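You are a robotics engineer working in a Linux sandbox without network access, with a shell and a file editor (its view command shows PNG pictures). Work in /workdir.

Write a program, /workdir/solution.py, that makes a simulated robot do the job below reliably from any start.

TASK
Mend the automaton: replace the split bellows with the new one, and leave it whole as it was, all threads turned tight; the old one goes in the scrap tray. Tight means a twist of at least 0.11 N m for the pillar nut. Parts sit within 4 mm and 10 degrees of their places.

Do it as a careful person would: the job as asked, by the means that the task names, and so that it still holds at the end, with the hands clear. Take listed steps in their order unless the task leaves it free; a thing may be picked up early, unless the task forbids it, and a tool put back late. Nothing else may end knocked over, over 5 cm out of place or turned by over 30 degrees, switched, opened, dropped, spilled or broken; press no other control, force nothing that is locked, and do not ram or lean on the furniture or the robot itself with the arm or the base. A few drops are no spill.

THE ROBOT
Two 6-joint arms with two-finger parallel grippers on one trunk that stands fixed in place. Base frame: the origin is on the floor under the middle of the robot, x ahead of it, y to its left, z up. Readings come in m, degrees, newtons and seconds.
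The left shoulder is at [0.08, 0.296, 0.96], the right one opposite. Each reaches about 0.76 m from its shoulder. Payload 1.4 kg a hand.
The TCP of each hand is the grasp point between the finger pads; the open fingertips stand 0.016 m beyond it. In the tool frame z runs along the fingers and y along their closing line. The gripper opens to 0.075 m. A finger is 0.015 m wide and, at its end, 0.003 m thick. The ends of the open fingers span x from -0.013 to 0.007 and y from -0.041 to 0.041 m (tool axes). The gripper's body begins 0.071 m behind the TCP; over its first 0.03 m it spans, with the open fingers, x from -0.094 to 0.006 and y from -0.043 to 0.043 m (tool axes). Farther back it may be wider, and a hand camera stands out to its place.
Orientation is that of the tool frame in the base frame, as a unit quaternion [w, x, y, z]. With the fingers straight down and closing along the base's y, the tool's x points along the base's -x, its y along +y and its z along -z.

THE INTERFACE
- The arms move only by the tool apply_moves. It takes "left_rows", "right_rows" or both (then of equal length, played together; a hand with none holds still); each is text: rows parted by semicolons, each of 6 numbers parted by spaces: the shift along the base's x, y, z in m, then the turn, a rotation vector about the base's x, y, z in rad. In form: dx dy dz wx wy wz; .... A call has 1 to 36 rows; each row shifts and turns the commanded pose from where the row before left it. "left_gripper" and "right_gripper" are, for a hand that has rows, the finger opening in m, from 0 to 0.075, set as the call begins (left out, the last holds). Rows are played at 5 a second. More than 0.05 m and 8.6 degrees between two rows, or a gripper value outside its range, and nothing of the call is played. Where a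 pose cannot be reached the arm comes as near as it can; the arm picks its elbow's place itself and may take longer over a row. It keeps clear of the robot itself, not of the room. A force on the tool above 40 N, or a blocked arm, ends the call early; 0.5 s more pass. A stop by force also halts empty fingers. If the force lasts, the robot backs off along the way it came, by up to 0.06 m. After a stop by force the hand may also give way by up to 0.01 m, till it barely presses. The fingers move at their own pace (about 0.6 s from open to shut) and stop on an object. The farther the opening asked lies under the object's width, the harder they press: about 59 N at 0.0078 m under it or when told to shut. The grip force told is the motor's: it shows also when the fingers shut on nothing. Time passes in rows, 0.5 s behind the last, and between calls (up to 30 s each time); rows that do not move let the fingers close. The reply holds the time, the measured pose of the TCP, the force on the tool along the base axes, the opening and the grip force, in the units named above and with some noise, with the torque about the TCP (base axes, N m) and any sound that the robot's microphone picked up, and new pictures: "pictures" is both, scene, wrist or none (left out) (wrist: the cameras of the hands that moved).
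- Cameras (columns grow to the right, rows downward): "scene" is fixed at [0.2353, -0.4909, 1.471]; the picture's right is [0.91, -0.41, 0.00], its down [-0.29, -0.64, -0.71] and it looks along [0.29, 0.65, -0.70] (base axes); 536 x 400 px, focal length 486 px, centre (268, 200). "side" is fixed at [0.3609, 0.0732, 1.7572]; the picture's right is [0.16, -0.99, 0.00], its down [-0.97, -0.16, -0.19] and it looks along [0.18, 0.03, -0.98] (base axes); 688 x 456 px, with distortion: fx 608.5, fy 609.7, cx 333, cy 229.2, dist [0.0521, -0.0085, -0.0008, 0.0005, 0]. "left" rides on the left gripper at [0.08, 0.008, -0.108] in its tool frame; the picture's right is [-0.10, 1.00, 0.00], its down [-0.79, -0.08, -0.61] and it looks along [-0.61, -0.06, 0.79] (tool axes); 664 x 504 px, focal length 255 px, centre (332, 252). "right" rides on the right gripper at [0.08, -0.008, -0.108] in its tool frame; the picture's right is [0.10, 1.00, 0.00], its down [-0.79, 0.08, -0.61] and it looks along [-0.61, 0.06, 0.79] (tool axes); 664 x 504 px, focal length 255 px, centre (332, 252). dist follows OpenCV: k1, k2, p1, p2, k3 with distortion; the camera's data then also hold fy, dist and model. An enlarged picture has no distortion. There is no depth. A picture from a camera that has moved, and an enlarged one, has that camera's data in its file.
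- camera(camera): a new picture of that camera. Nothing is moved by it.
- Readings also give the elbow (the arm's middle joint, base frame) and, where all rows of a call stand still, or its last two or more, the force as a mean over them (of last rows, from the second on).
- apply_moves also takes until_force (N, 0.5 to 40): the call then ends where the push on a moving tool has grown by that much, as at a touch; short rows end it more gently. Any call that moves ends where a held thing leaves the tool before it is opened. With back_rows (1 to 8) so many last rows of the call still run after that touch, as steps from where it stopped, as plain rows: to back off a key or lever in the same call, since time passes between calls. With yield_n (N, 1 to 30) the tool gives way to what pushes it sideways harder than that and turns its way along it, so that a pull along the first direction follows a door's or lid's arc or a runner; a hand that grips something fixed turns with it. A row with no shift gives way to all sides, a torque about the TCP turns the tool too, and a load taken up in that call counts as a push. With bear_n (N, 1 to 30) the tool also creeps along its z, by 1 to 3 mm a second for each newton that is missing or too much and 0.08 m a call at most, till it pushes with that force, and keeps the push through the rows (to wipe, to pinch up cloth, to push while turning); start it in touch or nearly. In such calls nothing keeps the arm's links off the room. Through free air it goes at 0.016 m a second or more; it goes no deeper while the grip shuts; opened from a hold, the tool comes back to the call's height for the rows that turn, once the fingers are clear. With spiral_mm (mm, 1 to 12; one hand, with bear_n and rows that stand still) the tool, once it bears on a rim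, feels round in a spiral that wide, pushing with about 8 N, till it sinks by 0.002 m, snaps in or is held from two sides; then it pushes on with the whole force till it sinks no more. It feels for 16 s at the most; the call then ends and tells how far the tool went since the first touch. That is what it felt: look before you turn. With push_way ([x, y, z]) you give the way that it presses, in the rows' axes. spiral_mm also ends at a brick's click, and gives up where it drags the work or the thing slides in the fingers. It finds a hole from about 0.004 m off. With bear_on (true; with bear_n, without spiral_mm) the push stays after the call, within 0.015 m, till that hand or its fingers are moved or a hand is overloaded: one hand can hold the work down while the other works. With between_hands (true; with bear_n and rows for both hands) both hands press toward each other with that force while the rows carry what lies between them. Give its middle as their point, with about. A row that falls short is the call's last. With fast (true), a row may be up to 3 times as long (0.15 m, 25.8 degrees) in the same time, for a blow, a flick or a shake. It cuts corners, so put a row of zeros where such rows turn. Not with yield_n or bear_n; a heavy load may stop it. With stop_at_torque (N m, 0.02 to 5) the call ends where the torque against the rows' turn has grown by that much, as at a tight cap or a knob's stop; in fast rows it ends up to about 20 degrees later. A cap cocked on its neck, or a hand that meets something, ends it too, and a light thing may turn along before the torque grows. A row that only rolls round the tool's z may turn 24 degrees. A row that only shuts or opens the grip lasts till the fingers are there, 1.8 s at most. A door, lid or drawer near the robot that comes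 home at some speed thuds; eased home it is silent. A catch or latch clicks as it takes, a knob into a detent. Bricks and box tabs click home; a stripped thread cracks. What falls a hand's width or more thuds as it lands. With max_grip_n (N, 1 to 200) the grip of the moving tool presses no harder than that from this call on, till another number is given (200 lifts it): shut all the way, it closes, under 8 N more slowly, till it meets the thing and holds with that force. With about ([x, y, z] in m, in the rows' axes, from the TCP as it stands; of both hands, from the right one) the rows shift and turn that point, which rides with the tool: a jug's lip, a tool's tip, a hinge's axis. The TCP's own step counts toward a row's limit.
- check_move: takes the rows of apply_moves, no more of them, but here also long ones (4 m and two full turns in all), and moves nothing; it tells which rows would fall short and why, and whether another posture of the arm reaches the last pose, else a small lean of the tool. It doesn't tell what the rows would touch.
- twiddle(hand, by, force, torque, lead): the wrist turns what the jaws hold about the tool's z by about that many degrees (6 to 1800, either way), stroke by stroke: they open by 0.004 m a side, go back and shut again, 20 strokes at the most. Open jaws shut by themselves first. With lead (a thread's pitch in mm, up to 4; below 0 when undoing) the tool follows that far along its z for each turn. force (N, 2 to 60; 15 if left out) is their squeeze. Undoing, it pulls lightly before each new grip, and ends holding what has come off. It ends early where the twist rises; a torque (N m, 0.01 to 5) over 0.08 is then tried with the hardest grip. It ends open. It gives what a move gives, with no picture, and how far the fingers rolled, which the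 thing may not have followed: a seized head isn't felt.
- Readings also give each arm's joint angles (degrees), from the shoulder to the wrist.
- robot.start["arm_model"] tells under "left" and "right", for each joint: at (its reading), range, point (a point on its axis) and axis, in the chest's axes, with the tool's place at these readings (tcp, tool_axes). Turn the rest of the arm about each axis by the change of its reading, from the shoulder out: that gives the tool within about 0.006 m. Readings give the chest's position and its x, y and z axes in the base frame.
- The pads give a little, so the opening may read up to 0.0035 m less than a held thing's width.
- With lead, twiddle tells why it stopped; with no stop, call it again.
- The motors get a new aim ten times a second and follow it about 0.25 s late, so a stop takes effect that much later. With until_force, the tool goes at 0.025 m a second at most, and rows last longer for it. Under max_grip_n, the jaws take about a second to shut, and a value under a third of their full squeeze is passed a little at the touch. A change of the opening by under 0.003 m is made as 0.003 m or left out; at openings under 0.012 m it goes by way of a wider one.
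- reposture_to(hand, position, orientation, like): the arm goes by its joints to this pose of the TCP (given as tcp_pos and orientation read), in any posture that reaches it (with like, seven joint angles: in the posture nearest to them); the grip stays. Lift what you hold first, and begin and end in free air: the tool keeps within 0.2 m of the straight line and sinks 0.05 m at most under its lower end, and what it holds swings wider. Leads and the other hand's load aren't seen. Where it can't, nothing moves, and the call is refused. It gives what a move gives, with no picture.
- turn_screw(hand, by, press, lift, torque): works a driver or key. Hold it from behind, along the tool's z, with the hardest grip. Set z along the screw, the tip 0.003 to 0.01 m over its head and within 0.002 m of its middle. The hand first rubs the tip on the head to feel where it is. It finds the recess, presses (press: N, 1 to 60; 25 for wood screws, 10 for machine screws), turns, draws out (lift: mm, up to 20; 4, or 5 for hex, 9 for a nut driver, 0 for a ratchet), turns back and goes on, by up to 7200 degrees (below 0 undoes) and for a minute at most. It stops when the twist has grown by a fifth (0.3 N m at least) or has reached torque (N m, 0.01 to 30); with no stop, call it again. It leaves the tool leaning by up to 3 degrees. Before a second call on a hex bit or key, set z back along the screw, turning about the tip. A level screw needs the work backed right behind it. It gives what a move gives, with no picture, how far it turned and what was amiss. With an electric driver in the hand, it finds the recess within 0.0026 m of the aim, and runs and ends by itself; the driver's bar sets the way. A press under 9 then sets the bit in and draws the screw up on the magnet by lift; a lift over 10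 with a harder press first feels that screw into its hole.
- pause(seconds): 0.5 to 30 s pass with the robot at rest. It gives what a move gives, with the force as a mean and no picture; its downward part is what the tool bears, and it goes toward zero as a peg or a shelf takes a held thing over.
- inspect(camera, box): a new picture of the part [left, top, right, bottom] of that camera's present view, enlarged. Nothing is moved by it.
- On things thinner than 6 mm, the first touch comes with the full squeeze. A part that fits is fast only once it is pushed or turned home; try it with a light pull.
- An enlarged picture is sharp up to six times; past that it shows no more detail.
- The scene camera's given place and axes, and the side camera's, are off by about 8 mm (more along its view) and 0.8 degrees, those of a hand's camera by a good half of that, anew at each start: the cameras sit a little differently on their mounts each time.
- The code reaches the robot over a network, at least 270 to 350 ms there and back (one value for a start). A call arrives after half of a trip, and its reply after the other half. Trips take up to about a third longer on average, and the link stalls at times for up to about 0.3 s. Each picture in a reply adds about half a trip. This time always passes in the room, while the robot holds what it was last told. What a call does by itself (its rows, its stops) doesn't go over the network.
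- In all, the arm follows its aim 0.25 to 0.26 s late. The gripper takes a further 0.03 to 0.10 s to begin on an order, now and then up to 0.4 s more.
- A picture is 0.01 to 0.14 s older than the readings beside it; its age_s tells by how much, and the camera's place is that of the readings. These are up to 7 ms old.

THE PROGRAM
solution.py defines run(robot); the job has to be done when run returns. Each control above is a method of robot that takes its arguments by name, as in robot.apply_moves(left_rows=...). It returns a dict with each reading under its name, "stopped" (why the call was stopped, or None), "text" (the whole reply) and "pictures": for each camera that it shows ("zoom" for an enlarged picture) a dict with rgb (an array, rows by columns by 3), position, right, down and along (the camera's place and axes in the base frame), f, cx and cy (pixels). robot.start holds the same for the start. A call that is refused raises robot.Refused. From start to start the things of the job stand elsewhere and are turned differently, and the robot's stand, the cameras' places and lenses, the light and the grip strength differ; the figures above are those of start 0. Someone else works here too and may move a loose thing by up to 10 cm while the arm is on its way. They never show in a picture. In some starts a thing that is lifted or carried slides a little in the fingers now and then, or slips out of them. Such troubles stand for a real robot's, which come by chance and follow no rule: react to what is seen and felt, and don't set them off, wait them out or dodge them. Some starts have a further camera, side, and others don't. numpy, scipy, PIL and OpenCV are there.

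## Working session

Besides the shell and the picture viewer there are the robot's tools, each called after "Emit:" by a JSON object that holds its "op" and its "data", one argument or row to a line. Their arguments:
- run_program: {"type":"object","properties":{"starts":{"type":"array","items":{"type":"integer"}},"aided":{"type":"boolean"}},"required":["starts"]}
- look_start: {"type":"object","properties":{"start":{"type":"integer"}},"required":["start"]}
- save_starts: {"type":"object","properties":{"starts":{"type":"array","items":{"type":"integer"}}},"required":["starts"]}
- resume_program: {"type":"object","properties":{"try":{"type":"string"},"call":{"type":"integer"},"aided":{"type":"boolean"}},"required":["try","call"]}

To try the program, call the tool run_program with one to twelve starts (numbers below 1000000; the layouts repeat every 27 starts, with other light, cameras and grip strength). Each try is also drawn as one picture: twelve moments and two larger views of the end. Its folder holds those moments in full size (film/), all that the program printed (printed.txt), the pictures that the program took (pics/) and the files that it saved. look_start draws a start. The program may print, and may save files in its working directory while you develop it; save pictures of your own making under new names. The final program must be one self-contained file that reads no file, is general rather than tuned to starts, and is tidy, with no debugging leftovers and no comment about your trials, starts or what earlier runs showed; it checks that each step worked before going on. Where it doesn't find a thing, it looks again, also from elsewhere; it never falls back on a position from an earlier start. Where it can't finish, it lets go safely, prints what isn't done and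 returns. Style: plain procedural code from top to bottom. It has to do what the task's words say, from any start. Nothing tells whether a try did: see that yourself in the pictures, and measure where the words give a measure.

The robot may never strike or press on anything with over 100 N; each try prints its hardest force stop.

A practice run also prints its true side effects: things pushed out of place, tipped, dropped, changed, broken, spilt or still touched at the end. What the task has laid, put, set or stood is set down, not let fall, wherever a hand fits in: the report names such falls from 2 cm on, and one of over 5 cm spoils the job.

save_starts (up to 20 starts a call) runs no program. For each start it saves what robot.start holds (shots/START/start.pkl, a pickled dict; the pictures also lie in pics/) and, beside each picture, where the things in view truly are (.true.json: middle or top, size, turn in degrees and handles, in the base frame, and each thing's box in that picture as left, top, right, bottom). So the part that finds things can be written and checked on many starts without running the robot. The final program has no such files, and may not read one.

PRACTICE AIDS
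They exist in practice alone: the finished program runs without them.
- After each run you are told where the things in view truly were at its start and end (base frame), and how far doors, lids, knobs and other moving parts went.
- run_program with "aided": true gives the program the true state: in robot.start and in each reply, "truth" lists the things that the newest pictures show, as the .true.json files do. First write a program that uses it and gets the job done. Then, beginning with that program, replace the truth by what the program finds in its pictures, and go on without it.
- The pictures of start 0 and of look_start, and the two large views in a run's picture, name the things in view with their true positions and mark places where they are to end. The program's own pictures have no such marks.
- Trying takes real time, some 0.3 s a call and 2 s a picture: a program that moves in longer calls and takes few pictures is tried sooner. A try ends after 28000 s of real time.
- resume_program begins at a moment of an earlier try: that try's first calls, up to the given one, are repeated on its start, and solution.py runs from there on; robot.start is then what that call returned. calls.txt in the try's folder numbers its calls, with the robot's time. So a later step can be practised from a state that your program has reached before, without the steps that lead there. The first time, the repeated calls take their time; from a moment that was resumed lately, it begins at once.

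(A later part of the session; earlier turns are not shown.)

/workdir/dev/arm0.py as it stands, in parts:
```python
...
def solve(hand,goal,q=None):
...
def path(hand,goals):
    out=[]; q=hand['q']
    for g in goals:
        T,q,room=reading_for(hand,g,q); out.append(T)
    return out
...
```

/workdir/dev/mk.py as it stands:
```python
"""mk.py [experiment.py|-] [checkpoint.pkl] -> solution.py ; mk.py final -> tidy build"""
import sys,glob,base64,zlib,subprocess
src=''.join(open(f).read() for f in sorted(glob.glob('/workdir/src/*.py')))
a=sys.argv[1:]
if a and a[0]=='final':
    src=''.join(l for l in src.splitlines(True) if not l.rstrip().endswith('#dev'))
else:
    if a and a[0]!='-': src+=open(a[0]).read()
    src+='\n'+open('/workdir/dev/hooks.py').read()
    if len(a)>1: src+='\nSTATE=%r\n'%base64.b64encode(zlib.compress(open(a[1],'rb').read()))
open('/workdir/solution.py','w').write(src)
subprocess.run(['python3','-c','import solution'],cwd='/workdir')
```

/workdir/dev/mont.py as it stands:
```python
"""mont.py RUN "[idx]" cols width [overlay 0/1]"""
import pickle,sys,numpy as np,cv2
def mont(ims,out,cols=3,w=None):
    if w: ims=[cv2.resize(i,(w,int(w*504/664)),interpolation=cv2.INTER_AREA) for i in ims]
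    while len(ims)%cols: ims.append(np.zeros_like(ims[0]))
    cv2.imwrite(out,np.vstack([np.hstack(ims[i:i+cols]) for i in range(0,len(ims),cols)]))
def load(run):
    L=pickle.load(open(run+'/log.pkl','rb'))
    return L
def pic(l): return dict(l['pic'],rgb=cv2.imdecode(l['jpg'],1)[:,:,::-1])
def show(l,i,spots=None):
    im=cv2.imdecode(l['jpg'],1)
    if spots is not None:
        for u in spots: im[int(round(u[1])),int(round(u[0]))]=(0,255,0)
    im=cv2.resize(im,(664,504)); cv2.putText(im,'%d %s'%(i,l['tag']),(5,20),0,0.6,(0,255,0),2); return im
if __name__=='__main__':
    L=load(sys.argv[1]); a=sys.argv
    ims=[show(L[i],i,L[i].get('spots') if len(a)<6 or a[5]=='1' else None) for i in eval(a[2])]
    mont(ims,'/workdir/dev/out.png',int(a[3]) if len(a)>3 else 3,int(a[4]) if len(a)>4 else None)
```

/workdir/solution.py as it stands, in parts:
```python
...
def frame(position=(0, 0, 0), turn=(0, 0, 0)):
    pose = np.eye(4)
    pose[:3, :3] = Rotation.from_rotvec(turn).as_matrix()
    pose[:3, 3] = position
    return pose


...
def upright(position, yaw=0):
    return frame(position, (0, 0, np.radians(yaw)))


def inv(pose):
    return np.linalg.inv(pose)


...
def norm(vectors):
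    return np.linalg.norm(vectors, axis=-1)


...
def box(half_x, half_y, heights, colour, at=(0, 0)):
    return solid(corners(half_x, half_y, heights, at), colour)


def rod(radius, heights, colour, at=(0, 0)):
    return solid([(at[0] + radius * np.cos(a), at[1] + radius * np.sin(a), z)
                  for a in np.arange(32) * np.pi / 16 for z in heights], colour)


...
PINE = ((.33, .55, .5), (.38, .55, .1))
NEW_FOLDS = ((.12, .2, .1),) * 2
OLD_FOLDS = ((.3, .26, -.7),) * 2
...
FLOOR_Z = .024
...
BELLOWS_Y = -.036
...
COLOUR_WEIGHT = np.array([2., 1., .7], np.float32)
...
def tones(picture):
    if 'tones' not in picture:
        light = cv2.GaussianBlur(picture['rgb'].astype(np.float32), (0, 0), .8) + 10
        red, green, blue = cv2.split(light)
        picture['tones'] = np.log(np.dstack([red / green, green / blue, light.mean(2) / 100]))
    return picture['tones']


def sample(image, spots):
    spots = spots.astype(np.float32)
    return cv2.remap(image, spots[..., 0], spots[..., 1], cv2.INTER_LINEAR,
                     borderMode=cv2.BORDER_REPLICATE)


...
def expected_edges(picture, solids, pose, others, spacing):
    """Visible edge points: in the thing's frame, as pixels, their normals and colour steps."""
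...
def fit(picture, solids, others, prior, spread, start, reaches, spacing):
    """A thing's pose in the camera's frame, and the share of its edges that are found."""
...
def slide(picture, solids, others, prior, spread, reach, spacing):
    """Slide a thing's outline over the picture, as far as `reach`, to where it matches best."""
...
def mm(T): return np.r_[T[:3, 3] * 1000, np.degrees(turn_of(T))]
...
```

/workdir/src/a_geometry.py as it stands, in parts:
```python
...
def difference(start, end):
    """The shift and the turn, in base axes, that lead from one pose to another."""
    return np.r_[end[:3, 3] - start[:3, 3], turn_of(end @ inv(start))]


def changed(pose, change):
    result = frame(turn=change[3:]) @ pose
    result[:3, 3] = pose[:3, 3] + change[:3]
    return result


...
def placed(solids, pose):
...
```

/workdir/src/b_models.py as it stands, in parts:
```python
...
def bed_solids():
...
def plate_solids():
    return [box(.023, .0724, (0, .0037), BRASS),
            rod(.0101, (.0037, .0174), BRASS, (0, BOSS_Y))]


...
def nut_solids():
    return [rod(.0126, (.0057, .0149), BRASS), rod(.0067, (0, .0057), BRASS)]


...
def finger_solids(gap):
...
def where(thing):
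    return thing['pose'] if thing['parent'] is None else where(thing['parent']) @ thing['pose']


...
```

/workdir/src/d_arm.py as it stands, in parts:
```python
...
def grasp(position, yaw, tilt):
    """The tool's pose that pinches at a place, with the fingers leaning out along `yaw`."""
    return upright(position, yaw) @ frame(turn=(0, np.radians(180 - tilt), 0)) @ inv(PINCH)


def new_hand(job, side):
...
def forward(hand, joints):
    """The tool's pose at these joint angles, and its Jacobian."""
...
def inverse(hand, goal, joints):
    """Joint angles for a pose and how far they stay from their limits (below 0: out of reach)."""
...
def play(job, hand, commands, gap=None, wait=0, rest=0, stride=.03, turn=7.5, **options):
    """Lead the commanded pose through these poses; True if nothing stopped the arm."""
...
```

View /workdir/dev/out.png

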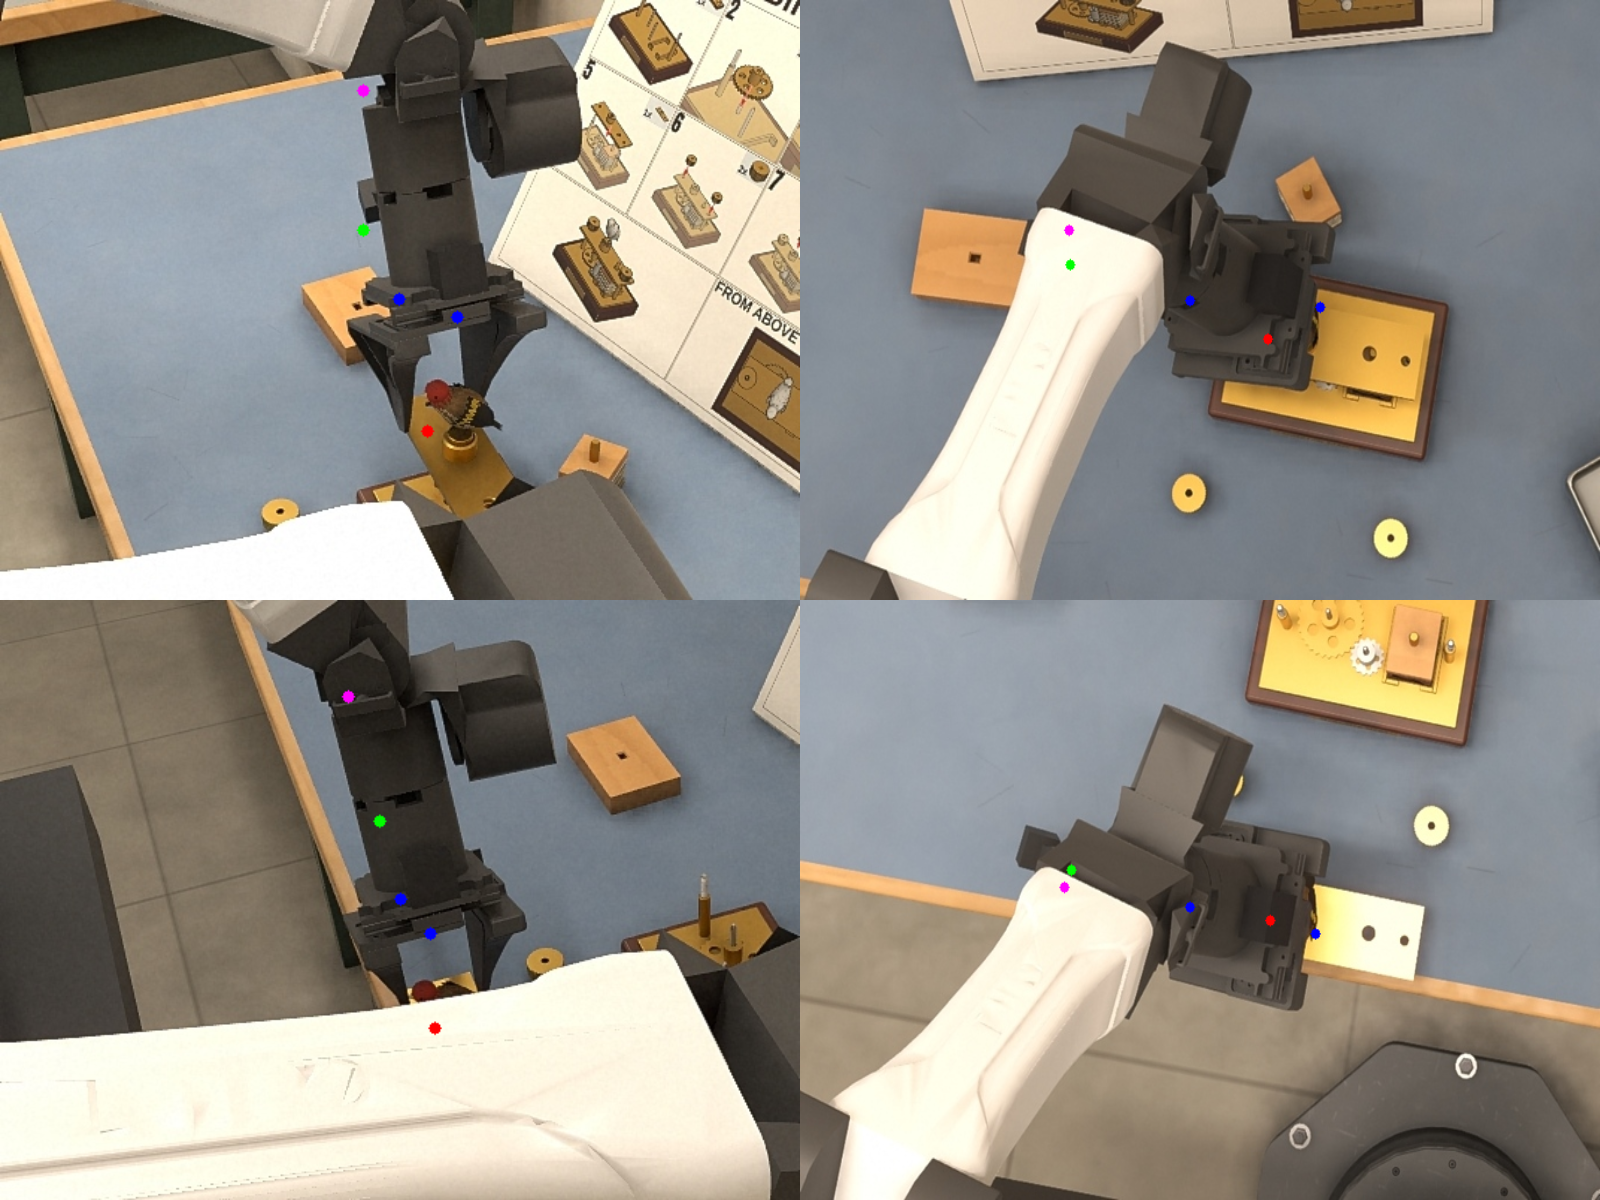

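```bash
cd /workdir
cat > dev/tune.py <<'E'
import sys; sys.path.insert(0,'/workdir/dev'); sys.path.insert(0,'/workdir')
from mont import *
from solution import *
def score(p,solids,T,others=[]):
    P,U,N,D=expected_edges(p,solids,T,others,.0008)
    im=tones(p)*COLOUR_WEIGHT
    g=np.einsum('ijk,ik->ij',sample(im,U[:,None]+1.0*N[:,None])-sample(im,U[:,None]-1.0*N[:,None]),D/norm(D)[:,None])
    return np.clip(g,-.05,.3).mean()
def tune(views,model,P,keys,span=.0012,rounds=2):
    for r in range(rounds):
        for k in keys:
            xs=P[k]+np.linspace(-span,span,13)/(1+2*r)
            sc=[sum(score(p,model({**P,k:x}),T) for p,T in views) for x in xs]
            P[k]=round(float(xs[np.argmax(sc)]),5)
    return P
def over(p,solids,T,k=1):
    im=cv2.resize(p['rgb'][:,:,::-1].copy(),None,fx=k,fy=k,interpolation=cv2.INTER_CUBIC)
    for u in expected_edges(p,solids,T,[],.0007)[1]: im[int(round((u[1]+.5)*k-.5)),int(round((u[0]+.5)*k-.5))]=(0,255,0)
    return im
E
python3 - <<'E'
import sys; sys.path.insert(0,'dev')
from tune import *
L=load('runs/012_start0')
# colours
for i,pts in ((36,dict(top=(260,300),topside=(300,228),fold=(300,160),crease=(300,147),bottom=(300,118),pipe=(320,335),pipetop=(322,385),table=(100,400))),(27,dict(old=(300,190),frameside=(260,118),frametop=(260,131),floor=(300,70),pin=(485,175),pintop=(500,200),stud=(227,350),pillar=(227,260),topside=(330,210),top=(300,300)))):
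    t=tones(pic(L[i]))
    print(i,{k:cv2.blur(t,(5,5))[v[1],v[0]].round(2).tolist() for k,v in pts.items()})
PIPE=((.35,.87,-.1),(.5,.95,-.25))
def bel(g,folds=NEW_FOLDS):
    return [box(g['x'],g['y'],(0,g['z0']),PINE),box(g['fx'],g['fy'],(g['z0'],g['z1']),folds),box(g['x'],g['y'],(g['z1'],g['z2']),PINE),rod(g['r'],(g['z2'],g['z3']),PIPE)]
P=dict(x=.022,y=.017,z0=.004,z1=.028,z2=.034,z3=.051,r=.003,fx=.0215,fy=.0165)
N=upright((.635,.173,.74),129+90)
for it in range(2):
    views=[]
    for i in (34,36):
        l=L[i]; p=pic(l); T0=l['mount']@inv(l['true'])@N; sp=np.array([.01,.01,.01,.01,.01,.1])
        T,s=slide(p,bel(P),[],T0,sp,.012,.002); T,q=fit(p,bel(P),[],T0,sp,T,[.002,.001,.0006,.0004],.001); print(i,s,q,mm(inv(T0)@T)); views.append((p,T))
    vo=[(pic(L[i]),L[i-1]['pose']@frame((0,BELLOWS_Y,FLOOR_Z))) for i in (23,25,27,29)]
    print(tune(views,bel,P,['z0','z1','z2','z3','r','fx','fy','x','y']))
ims=[over(p,bel(P),T) for p,T in views]+[over(p,bel(P,OLD_FOLDS),T) for p,T in vo]
mont(ims,'dev/out.png',3)
E
```

```text
36 {'top': [0.36000001430511475, 0.5600000023841858, 0.3199999928474426], 'topside': [0.3799999952316284, 0.5099999904632568, 0.09000000357627869], 'fold': [0.10999999940395355, 0.2199999988079071, 0.46000000834465027], 'crease': [0.14000000059604645, 0.23000000417232513, 0.10999999940395355], 'bottom': [0.36000001430511475, 0.5099999904632568, -0.07000000029802322], 'pipe': [0.47999998927116394, 0.9800000190734863, -0.1599999964237213], 'pipetop': [0.36000001430511475, 0.8500000238418579, 0.10000000149011612], 'table': [-0.029999999329447746, -0.03999999910593033, 0.3799999952316284]}
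27 {'old': [0.28999999165534973, 0.25999999046325684, -0.8799999952316284], 'frameside': [0.5, 1.5800000429153442, 0.029999999329447746], 'frametop': [0.23000000417232513, 0.7200000286102295, 0.25999999046325684], 'floor': [0.3400000035762787, 0.8199999928474426, 0.009999999776482582], 'pin': [0.20999999344348907, 0.33000001311302185, 0.28999999165534973], 'pintop': [0.10999999940395355, 0.17000000178813934, 0.4099999964237213], 'stud': [0.09000000357627869, 0.11999999731779099, 0.550000011920929], 'pillar': [0.5, 1.5399999618530273, -0.07000000029802322], 'topside': [0.4000000059604645, 0.5699999928474426, 0.07999999821186066], 'top': [0.36000001430511475, 0.5400000214576721, 0.28999999165534973]}
34 0.36634243277139256 0.6357504215851602 [-2.68 -1.8   1.14  0.91  1.21  1.21]
36 0.3158947165388489 0.5833333333333334 [-1.54 -0.14 -0.09  0.79  0.06  0.64]
{'x': 0.022, 'y': 0.017, 'z0': 0.004, 'z1': 0.02687, 'z2': 0.0342, 'z3': 0.0512, 'r': 0.0032, 'fx': 0.02203, 'fy': 0.0169}
34 0.390262164000821 0.7842261904761905 [-3.37 -1.29  0.37  0.88  1.38  1.3 ]
36 0.4194698649830642 0.6134122287968442 [-1.88 -0.68  0.8   1.27  0.55  1.01]
{'x': 0.022, 'y': 0.017, 'z0': 0.0048, 'z1': 0.02694, 'z2': 0.034, 'z3': 0.05073, 'r': 0.00327, 'fx': 0.02216, 'fy': 0.01697}
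```

View /workdir/dev/out.png

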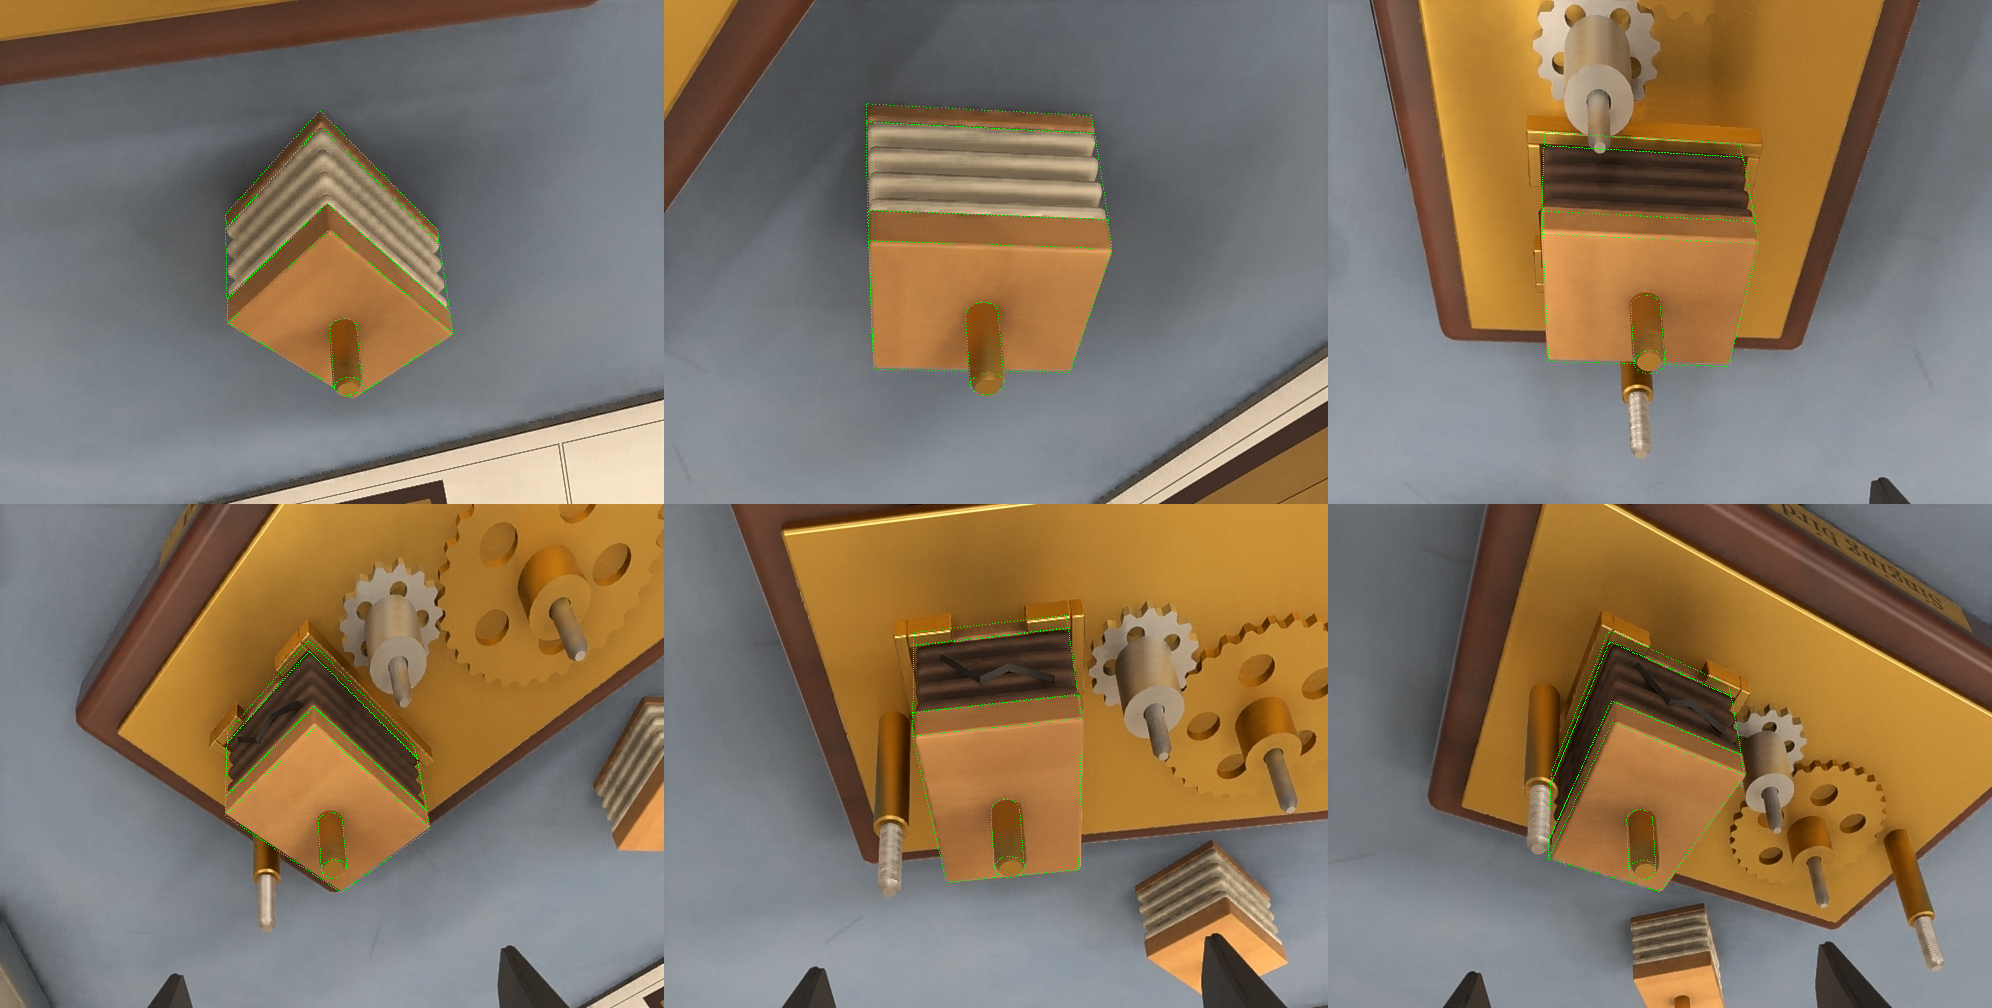

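```bash
cd /workdir
cat > dev/e8.py <<'E'
def run(robot):
    job = dict(robot=robot, things={})
    L, R = job['hands'] = [new_hand(job, s) for s in ('left', 'right')]
    play(job, R, [grasp((.3, -.33, 1.), 0, 10)])
    rng = np.random.default_rng(1); out = []
    for p, yaw, tilt in (((.5, .12, .93), 0, 22), ((.43, .2, .93), -90, 28)):
        play(job, L, [grasp(p, yaw, tilt)], rest=2)
        q0 = inverse(L, L['reading'], L['joints'])[0]; T0, J = forward(L, q0); C0 = L['command']; R0 = L['reading']
        dq = np.zeros(6); way = np.ones(6)
        for k in range(60):
            way = np.where(rng.random(6) < .2, -way, way); way = np.where(np.abs(dq) > 1.5, -np.sign(dq), way)
            dq = dq + way * rng.random(6) * .4
            play(job, L, [changed(C0, J @ np.radians(dq))], rest=0 if k % 2 else 1)
            a = np.degrees(np.linalg.solve(J, difference(R0, L['reading'])))
            out.append(np.r_[a, np.degrees(np.linalg.solve(J, difference(L['reading'], L['command']))), L['force'], L['reply']['time_s']])
    np.save('band.npy', out)
E
python3 dev/mk.py dev/e8.py
```

```text
(no output)
```

Emit:
{"op": "run_program", "data": {
  "starts": [0,9,3],
  "aided": true
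}}

```text
start 0: the program ran to its end; ended at 152 s after 123 calls; force stops 0; side effects: none; picture: runs/013_start0/film.png
truly, at the start (base frame, m): great wheel middle [0.538, 0.17, 0.772], turned -90.0 degrees; song pinion middle [0.519, 0.138, 0.774], turned -90.0 degrees; new bellows middle [0.635, 0.173, 0.765], turned 129.0 degrees; top plate middle [0.53, 0.14, 0.809], turned -90.0 degrees; pillar nut middle [0.53, 0.202, 0.811], turned -90.0 degrees; pillar nut middle [0.53, 0.078, 0.811], turned -90.0 degrees; clockwork finch middle [0.531, 0.152, 0.837], turned -90.0 degrees; split bellows middle [0.53, 0.104, 0.789], turned -90.0 degrees; scrap top [0.476, -0.131, 0.744], turned -54.0 degrees; scrap tray middle [0.476, -0.131, 0.751], turned -54.0 degrees; movement bed middle [0.53, 0.14, 0.779], turned -90.0 degrees; finch rest middle [0.554, 0.423, 0.749], turned -87.0 degrees
truly, at the end (base frame, m): great wheel middle [0.538, 0.17, 0.772], turned -90.0 degrees; song pinion middle [0.519, 0.138, 0.774], turned -90.0 degrees; new bellows middle [0.635, 0.173, 0.765], turned 129.0 degrees; top plate middle [0.53, 0.14, 0.809], turned -90.0 degrees; pillar nut middle [0.53, 0.202, 0.811], turned -90.0 degrees; pillar nut middle [0.53, 0.078, 0.811], turned -90.0 degrees; clockwork finch middle [0.531, 0.152, 0.837], turned -90.0 degrees; split bellows middle [0.53, 0.104, 0.789], turned -90.0 degrees; scrap top [0.476, -0.131, 0.744], turned -54.0 degrees; movement bed middle [0.53, 0.14, 0.779], turned -90.0 degrees; finch rest middle [0.554, 0.423, 0.749], turned -87.0 degrees; scrap tray middle [0.476, -0.131, 0.751], turned -54.0 degrees; automaton leaflet middle [0.828, 0.275, 0.873], turned -76.0 degrees

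start 9: the program ran to its end; ended at 153 s after 123 calls; force stops 0; side effects: none; picture: runs/013_start9/film.png
truly, at the start (base frame, m): great wheel middle [0.538, 0.07, 0.772], turned -90.0 degrees; song pinion middle [0.519, 0.038, 0.774], turned -90.0 degrees; new bellows middle [0.573, 0.282, 0.765], turned -100.0 degrees; top plate middle [0.53, 0.04, 0.809], turned -90.0 degrees; pillar nut middle [0.53, 0.102, 0.811], turned -90.0 degrees; pillar nut middle [0.53, -0.022, 0.811], turned -90.0 degrees; clockwork finch middle [0.531, 0.052, 0.837], turned -90.0 degrees; split bellows middle [0.53, 0.004, 0.789], turned -90.0 degrees; scrap top [0.431, -0.142, 0.744], turned -78.0 degrees; finch rest middle [0.422, 0.129, 0.749], turned -96.0 degrees; scrap tray middle [0.431, -0.142, 0.751], turned -78.0 degrees; movement bed middle [0.53, 0.04, 0.779], turned -90.0 degrees
truly, at the end (base frame, m): great wheel middle [0.538, 0.07, 0.772], turned -90.0 degrees; song pinion middle [0.519, 0.038, 0.774], turned -90.0 degrees; new bellows middle [0.573, 0.282, 0.765], turned -100.0 degrees; top plate middle [0.53, 0.04, 0.809], turned -90.0 degrees; pillar nut middle [0.53, 0.102, 0.811], turned -90.0 degrees; pillar nut middle [0.53, -0.022, 0.811], turned -90.0 degrees; clockwork finch middle [0.531, 0.052, 0.837], turned -90.0 degrees; split bellows middle [0.53, 0.004, 0.789], turned -90.0 degrees; scrap top [0.431, -0.142, 0.744], turned -78.0 degrees; finch rest middle [0.422, 0.129, 0.749], turned -96.0 degrees; movement bed middle [0.53, 0.04, 0.779], turned -90.0 degrees; scrap tray middle [0.431, -0.142, 0.751], turned -78.0 degrees; automaton leaflet middle [0.783, -0.052, 0.873], turned -74.0 degrees

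start 3: the program ran to its end; ended at 142 s after 123 calls; force stops 0; side effects: none; picture: runs/013_start3/film.png
truly, at the start (base frame, m): great wheel middle [0.438, 0.17, 0.772], turned -90.0 degrees; song pinion middle [0.419, 0.138, 0.774], turned -90.0 degrees; new bellows middle [0.567, 0.299, 0.765], turned 65.0 degrees; top plate middle [0.43, 0.14, 0.809], turned -90.0 degrees; pillar nut middle [0.43, 0.202, 0.811], turned -90.0 degrees; pillar nut middle [0.43, 0.078, 0.811], turned -90.0 degrees; clockwork finch middle [0.431, 0.152, 0.837], turned -90.0 degrees; split bellows middle [0.43, 0.104, 0.789], turned -90.0 degrees; scrap top [0.355, -0.166, 0.744], turned -65.0 degrees; scrap tray middle [0.355, -0.166, 0.751], turned -65.0 degrees; finch rest middle [0.329, 0.31, 0.749], turned -92.0 degrees; movement bed middle [0.43, 0.14, 0.779], turned -90.0 degrees
truly, at the end (base frame, m): great wheel middle [0.438, 0.17, 0.772], turned -90.0 degrees; song pinion middle [0.419, 0.138, 0.774], turned -90.0 degrees; new bellows middle [0.567, 0.299, 0.765], turned 65.0 degrees; top plate middle [0.43, 0.14, 0.809], turned -90.0 degrees; pillar nut middle [0.43, 0.202, 0.811], turned -90.0 degrees; pillar nut middle [0.43, 0.078, 0.811], turned -90.0 degrees; clockwork finch middle [0.431, 0.152, 0.837], turned -90.0 degrees; split bellows middle [0.43, 0.104, 0.789], turned -90.0 degrees; scrap top [0.355, -0.166, 0.744], turned -65.0 degrees; movement bed middle [0.43, 0.14, 0.779], turned -90.0 degrees; finch rest middle [0.329, 0.31, 0.749], turned -92.0 degrees; scrap tray middle [0.355, -0.166, 0.751], turned -65.0 degrees; automaton leaflet middle [0.773, 0.087, 0.873], turned -101.0 degrees
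```

```bash
cd /workdir && python3 - <<'E'
import numpy as np,cv2,glob
W=300;H=200; im=np.full((6*H,6*W,3),255,np.uint8)
for r,f in enumerate(sorted(glob.glob('runs/013*/band.npy'))):
    D=np.load(f)
    for h in range(2):
        d=D[60*h:60*h+60]
        for j in range(6):
            x0,y0=j*W,(2*r+h)*H
            cv2.rectangle(im,(x0,y0),(x0+W,y0+H),(0,0,0)); 
            for v in(-.5,0,.5): cv2.line(im,(x0,int(y0+H/2-v*120)),(x0+W,int(y0+H/2-v*120)),(200,200,200))
            P=np.c_[x0+W/2+d[:,j]*70,y0+H/2-d[:,6+j]*120].astype(np.int32)
            cv2.polylines(im,[P],False,(200,0,0)); [cv2.circle(im,tuple(int(v) for v in p),2,(0,0,255),-1) for p in P]
cv2.imwrite('dev/out.png',im)
E
```

```text
(no output)
```

View /workdir/dev/out.png

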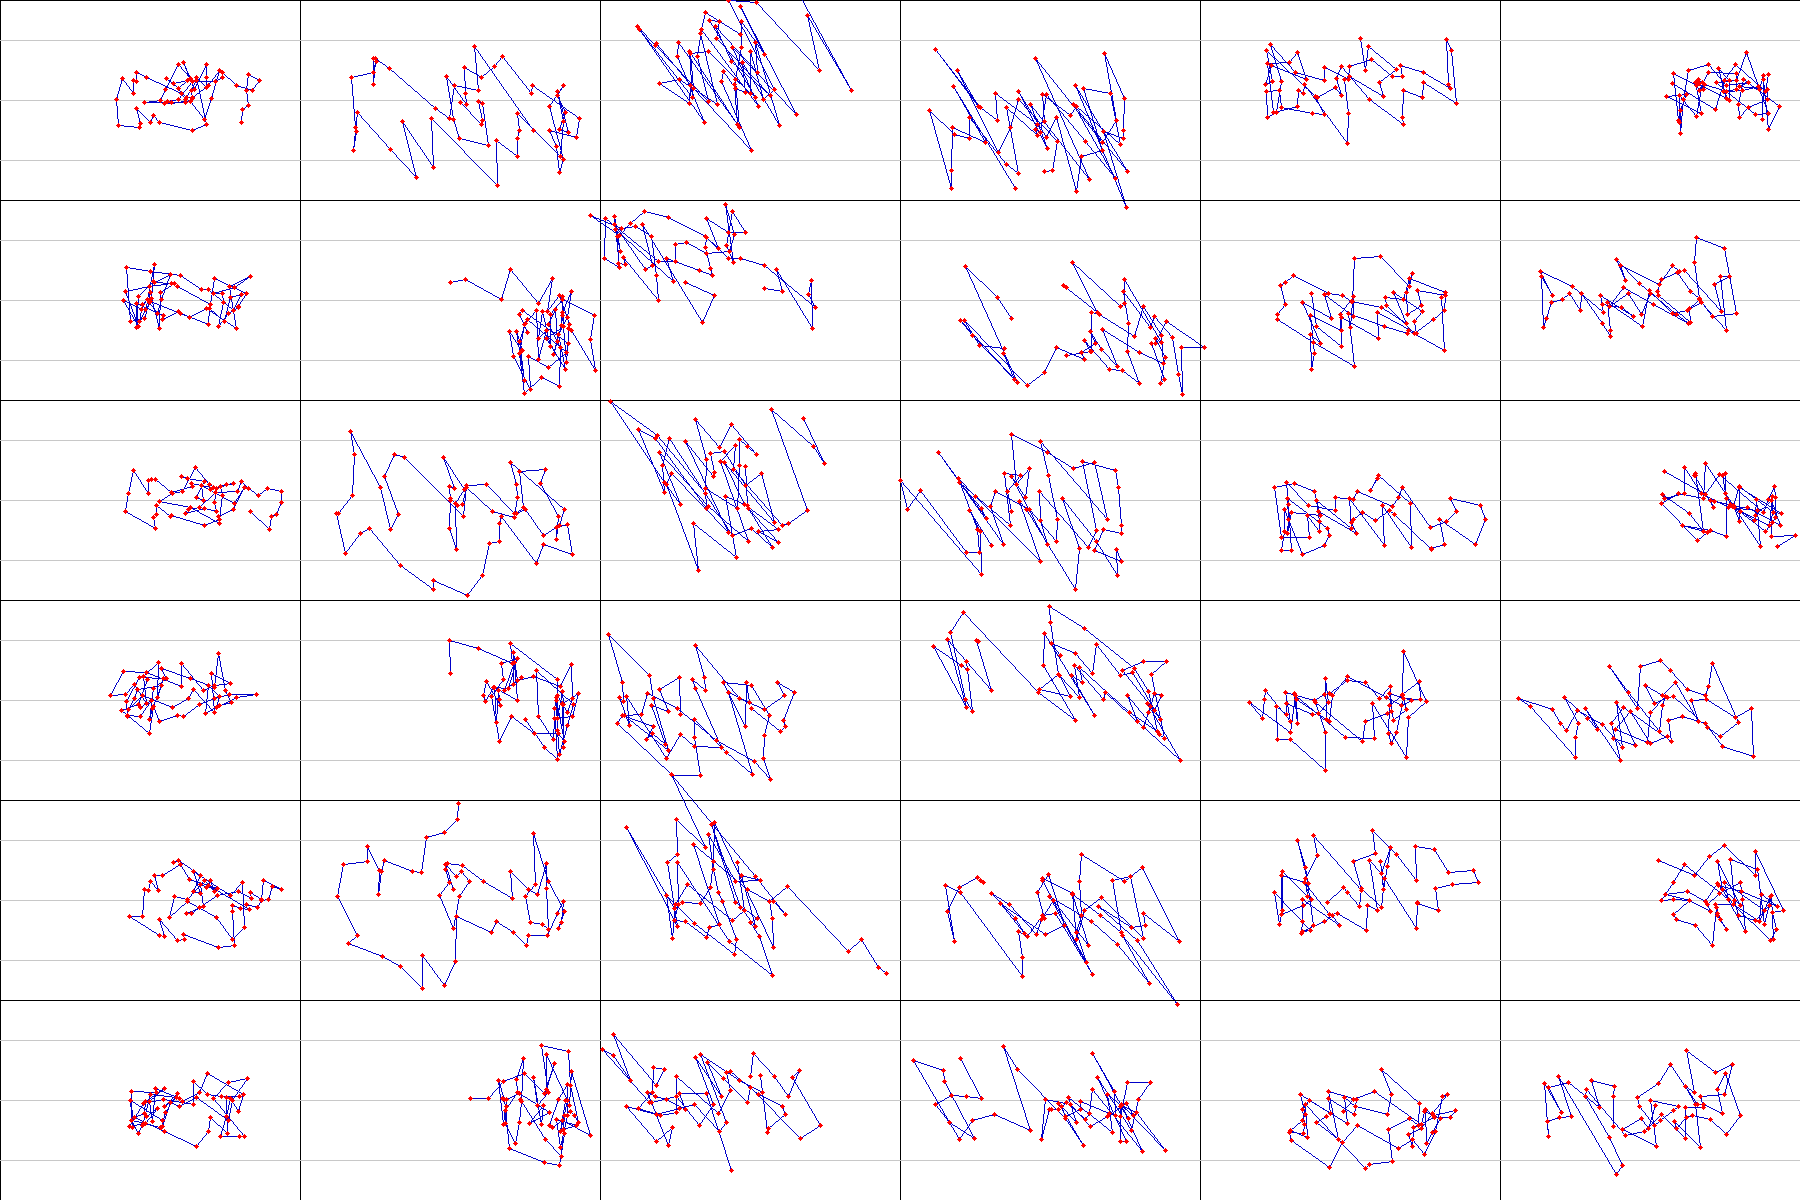

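```bash
cd /workdir
python3 - <<'E'
import sys; sys.path.insert(0,'dev')
from tune import *
ims=[]
for run,idx in (('009_start0',(27,28,29,30,31,44)),('009_start8',(27,28,29,30,31,44)),('009_start3',(27,28,29,30,31,44))):
    L=load('runs/'+run)
    for i in idx:
        l=L[i]; p=pic(l); name=l['tag']; W,par=l['things'][name]; M=l['mount']; T0=M@inv(l['true'])@W
        oth=placed(finger_solids(l['gap']),M)+placed(plate_solids(),M@inv(l['true'])@l['things']['plate'][0])+placed(bed_solids(),M@inv(l['true'])@l['things']['bed'][0])
        sp=np.array([.004,.004,.003,.015,.015,.001])
        T,s=slide(p,nut_solids(),oth,T0,sp,.005,.001); T,q=fit(p,nut_solids(),oth,T0,sp,T,[.002,.001,.0006,.0004],.0005)
        print(run,i,par,'%.2f %.2f'%(s,q),'in tool',(inv(M)@T@[0,0,.0102,1])[:3]*1000,'chg',mm(inv(T0)@T))
        if run.endswith('0'): ims.append(over(p,nut_solids(),T))
mont(ims,'dev/out.png',3)
E
```

```text
009_start0 27 bed 0.37 0.68 in tool [ 2.44  0.07 12.15] chg [-1.04 -1.25 -0.2  -0.45 -0.03  0.  ]
009_start0 28 left 0.34 0.73 in tool [ 2.65 -0.01 12.09] chg [-1.05 -1.24 -0.2   0.86 -0.36  0.  ]
009_start0 29 left 0.25 0.76 in tool [ 2.73  0.04 11.9 ] chg [-1.13 -1.27 -0.03  1.13 -0.5   0.  ]
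009_start0 30 None 0.28 0.78 in tool [4.64 0.27 9.15] chg [-2.13 -1.47  0.93  0.2  -0.66 -0.  ]
009_start0 31 None 0.32 0.77 in tool [ 7.83 -0.31 37.9 ] chg [-1.3  -1.46  0.28  0.24 -0.96  0.  ]
009_start0 44 left 0.18 0.67 in tool [ 0.04 -0.07  3.92] chg [-3.02 -3.79  2.56  0.27  0.59 -0.  ]
009_start8 27 bed 0.24 0.51 in tool [2.15 0.11 9.2 ] chg [-2.16 -3.18  0.48 -0.66  0.29 -0.  ]
009_start8 28 left 0.23 0.65 in tool [2.58 0.18 8.98] chg [-2.46 -3.28  0.58  0.74  0.12 -0.  ]
009_start8 29 left 0.26 0.72 in tool [2.61 0.32 8.77] chg [-2.51 -3.26  0.78  0.76 -0.43  0.  ]
009_start8 30 None 0.27 0.81 in tool [3.37 0.79 6.28] chg [-2.35 -0.2   1.52 -0.33 -0.93 -0.  ]
009_start8 31 None 0.31 0.72 in tool [ 6.89 -0.26 36.81] chg [-0.92  0.15  2.22  0.19 -0.65  0.  ]
009_start8 44 left 0.30 0.64 in tool [ 2.72  0.06 10.83] chg [-1.25 -0.96 -0.01  0.02  0.28 -0.  ]Traceback (most recent call last):
  File "<stdin>", line 7, in <module>
KeyError: 'left nut bed 0.72'
```

View /workdir/dev/out.png

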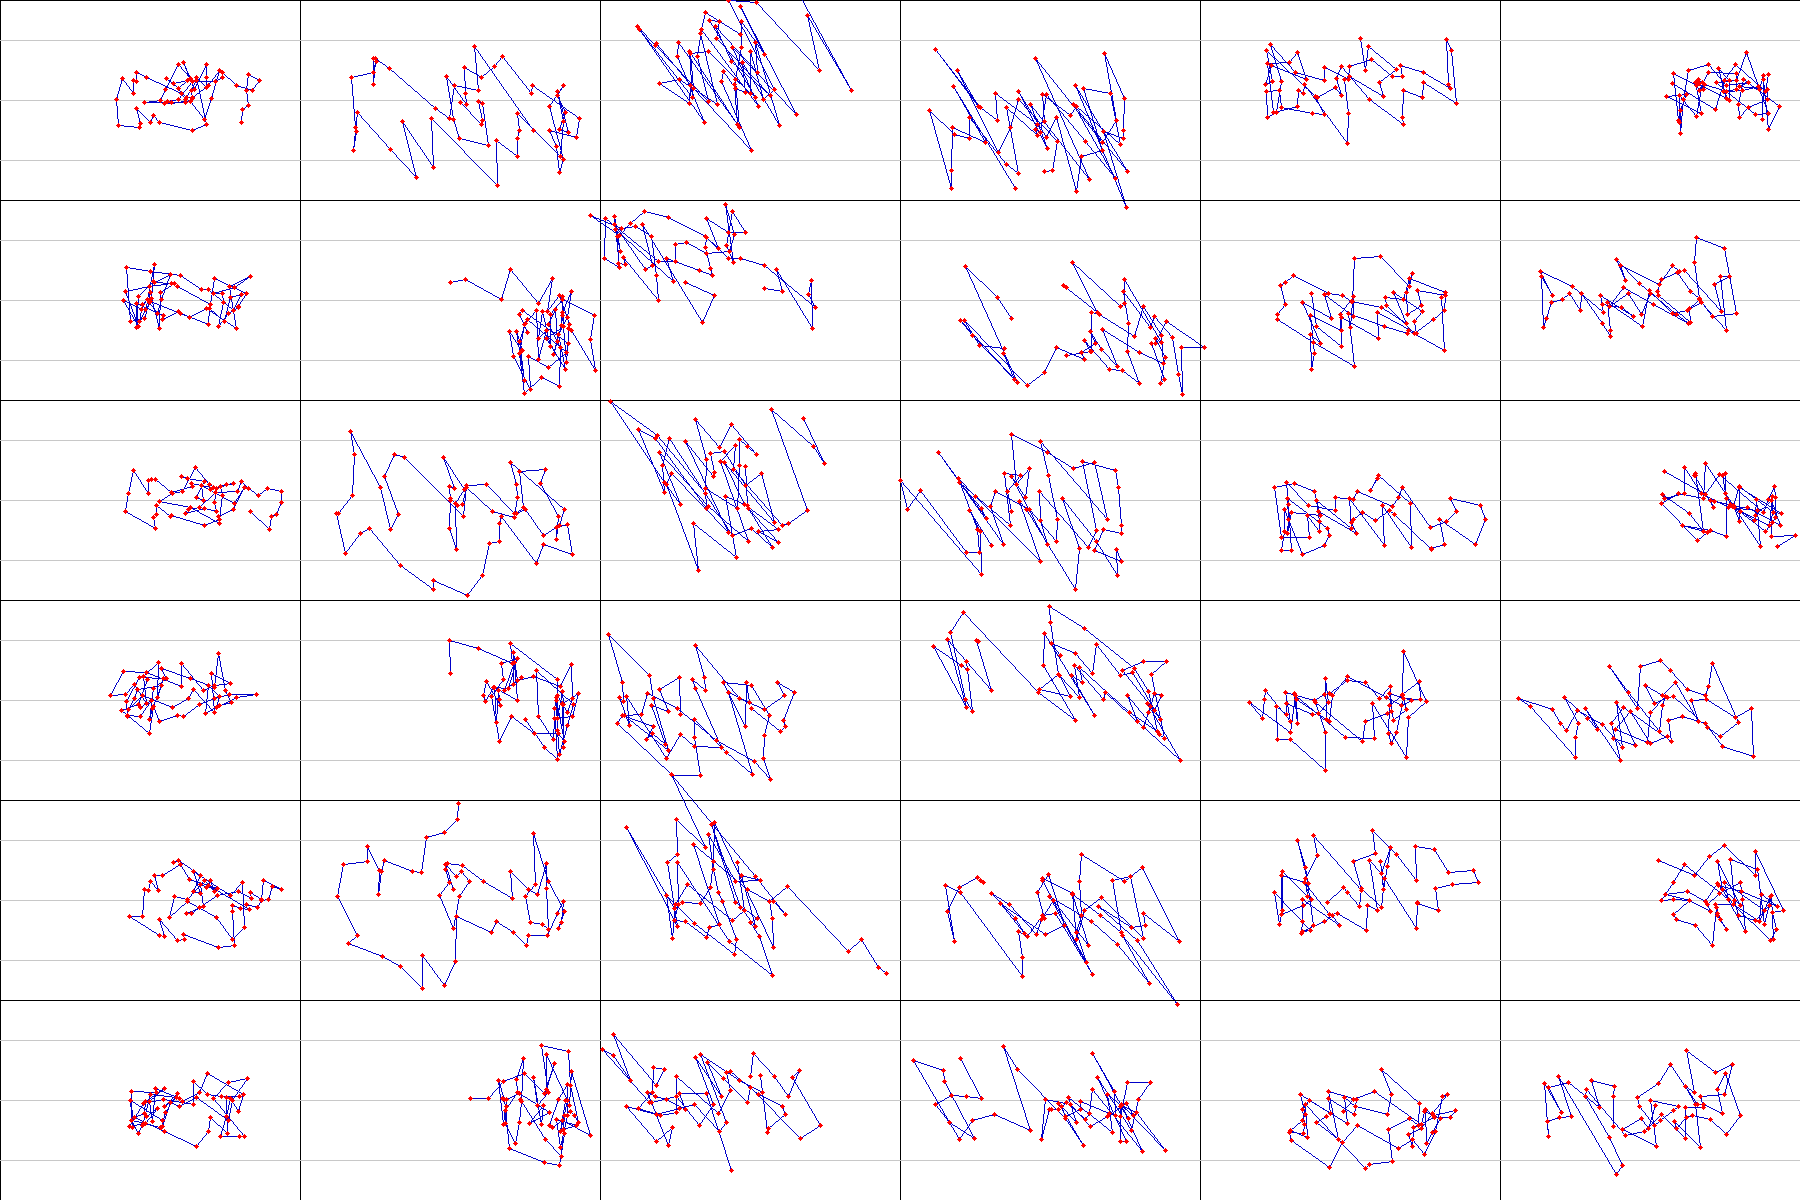

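```bash
cd /workdir && python3 - <<'E'
import sys; sys.path.insert(0,'dev')
from tune import *
ims=[]
for run,idx in (('009_start0',(27,28,29,30,31,44)),):
    L=load('runs/'+run)
    for i in idx:
        l=L[i]; p=pic(l); name=l['tag']; W,par=l['things'][name]; M=l['mount']; T0=M@inv(l['true'])@W
        oth=placed(finger_solids(l['gap']),M)+placed(plate_solids(),M@inv(l['true'])@l['things']['plate'][0])+placed(bed_solids(),M@inv(l['true'])@l['things']['bed'][0])
        sp=np.array([.004,.004,.003,.015,.015,.001])
        T,s=slide(p,nut_solids(),oth,T0,sp,.005,.001); T,q=fit(p,nut_solids(),oth,T0,sp,T,[.002,.001,.0006,.0004],.0005)
        ims.append(over(p,nut_solids(),T))
mont(ims,'dev/out.png',3,560)
E
```

```text
(no output)
```

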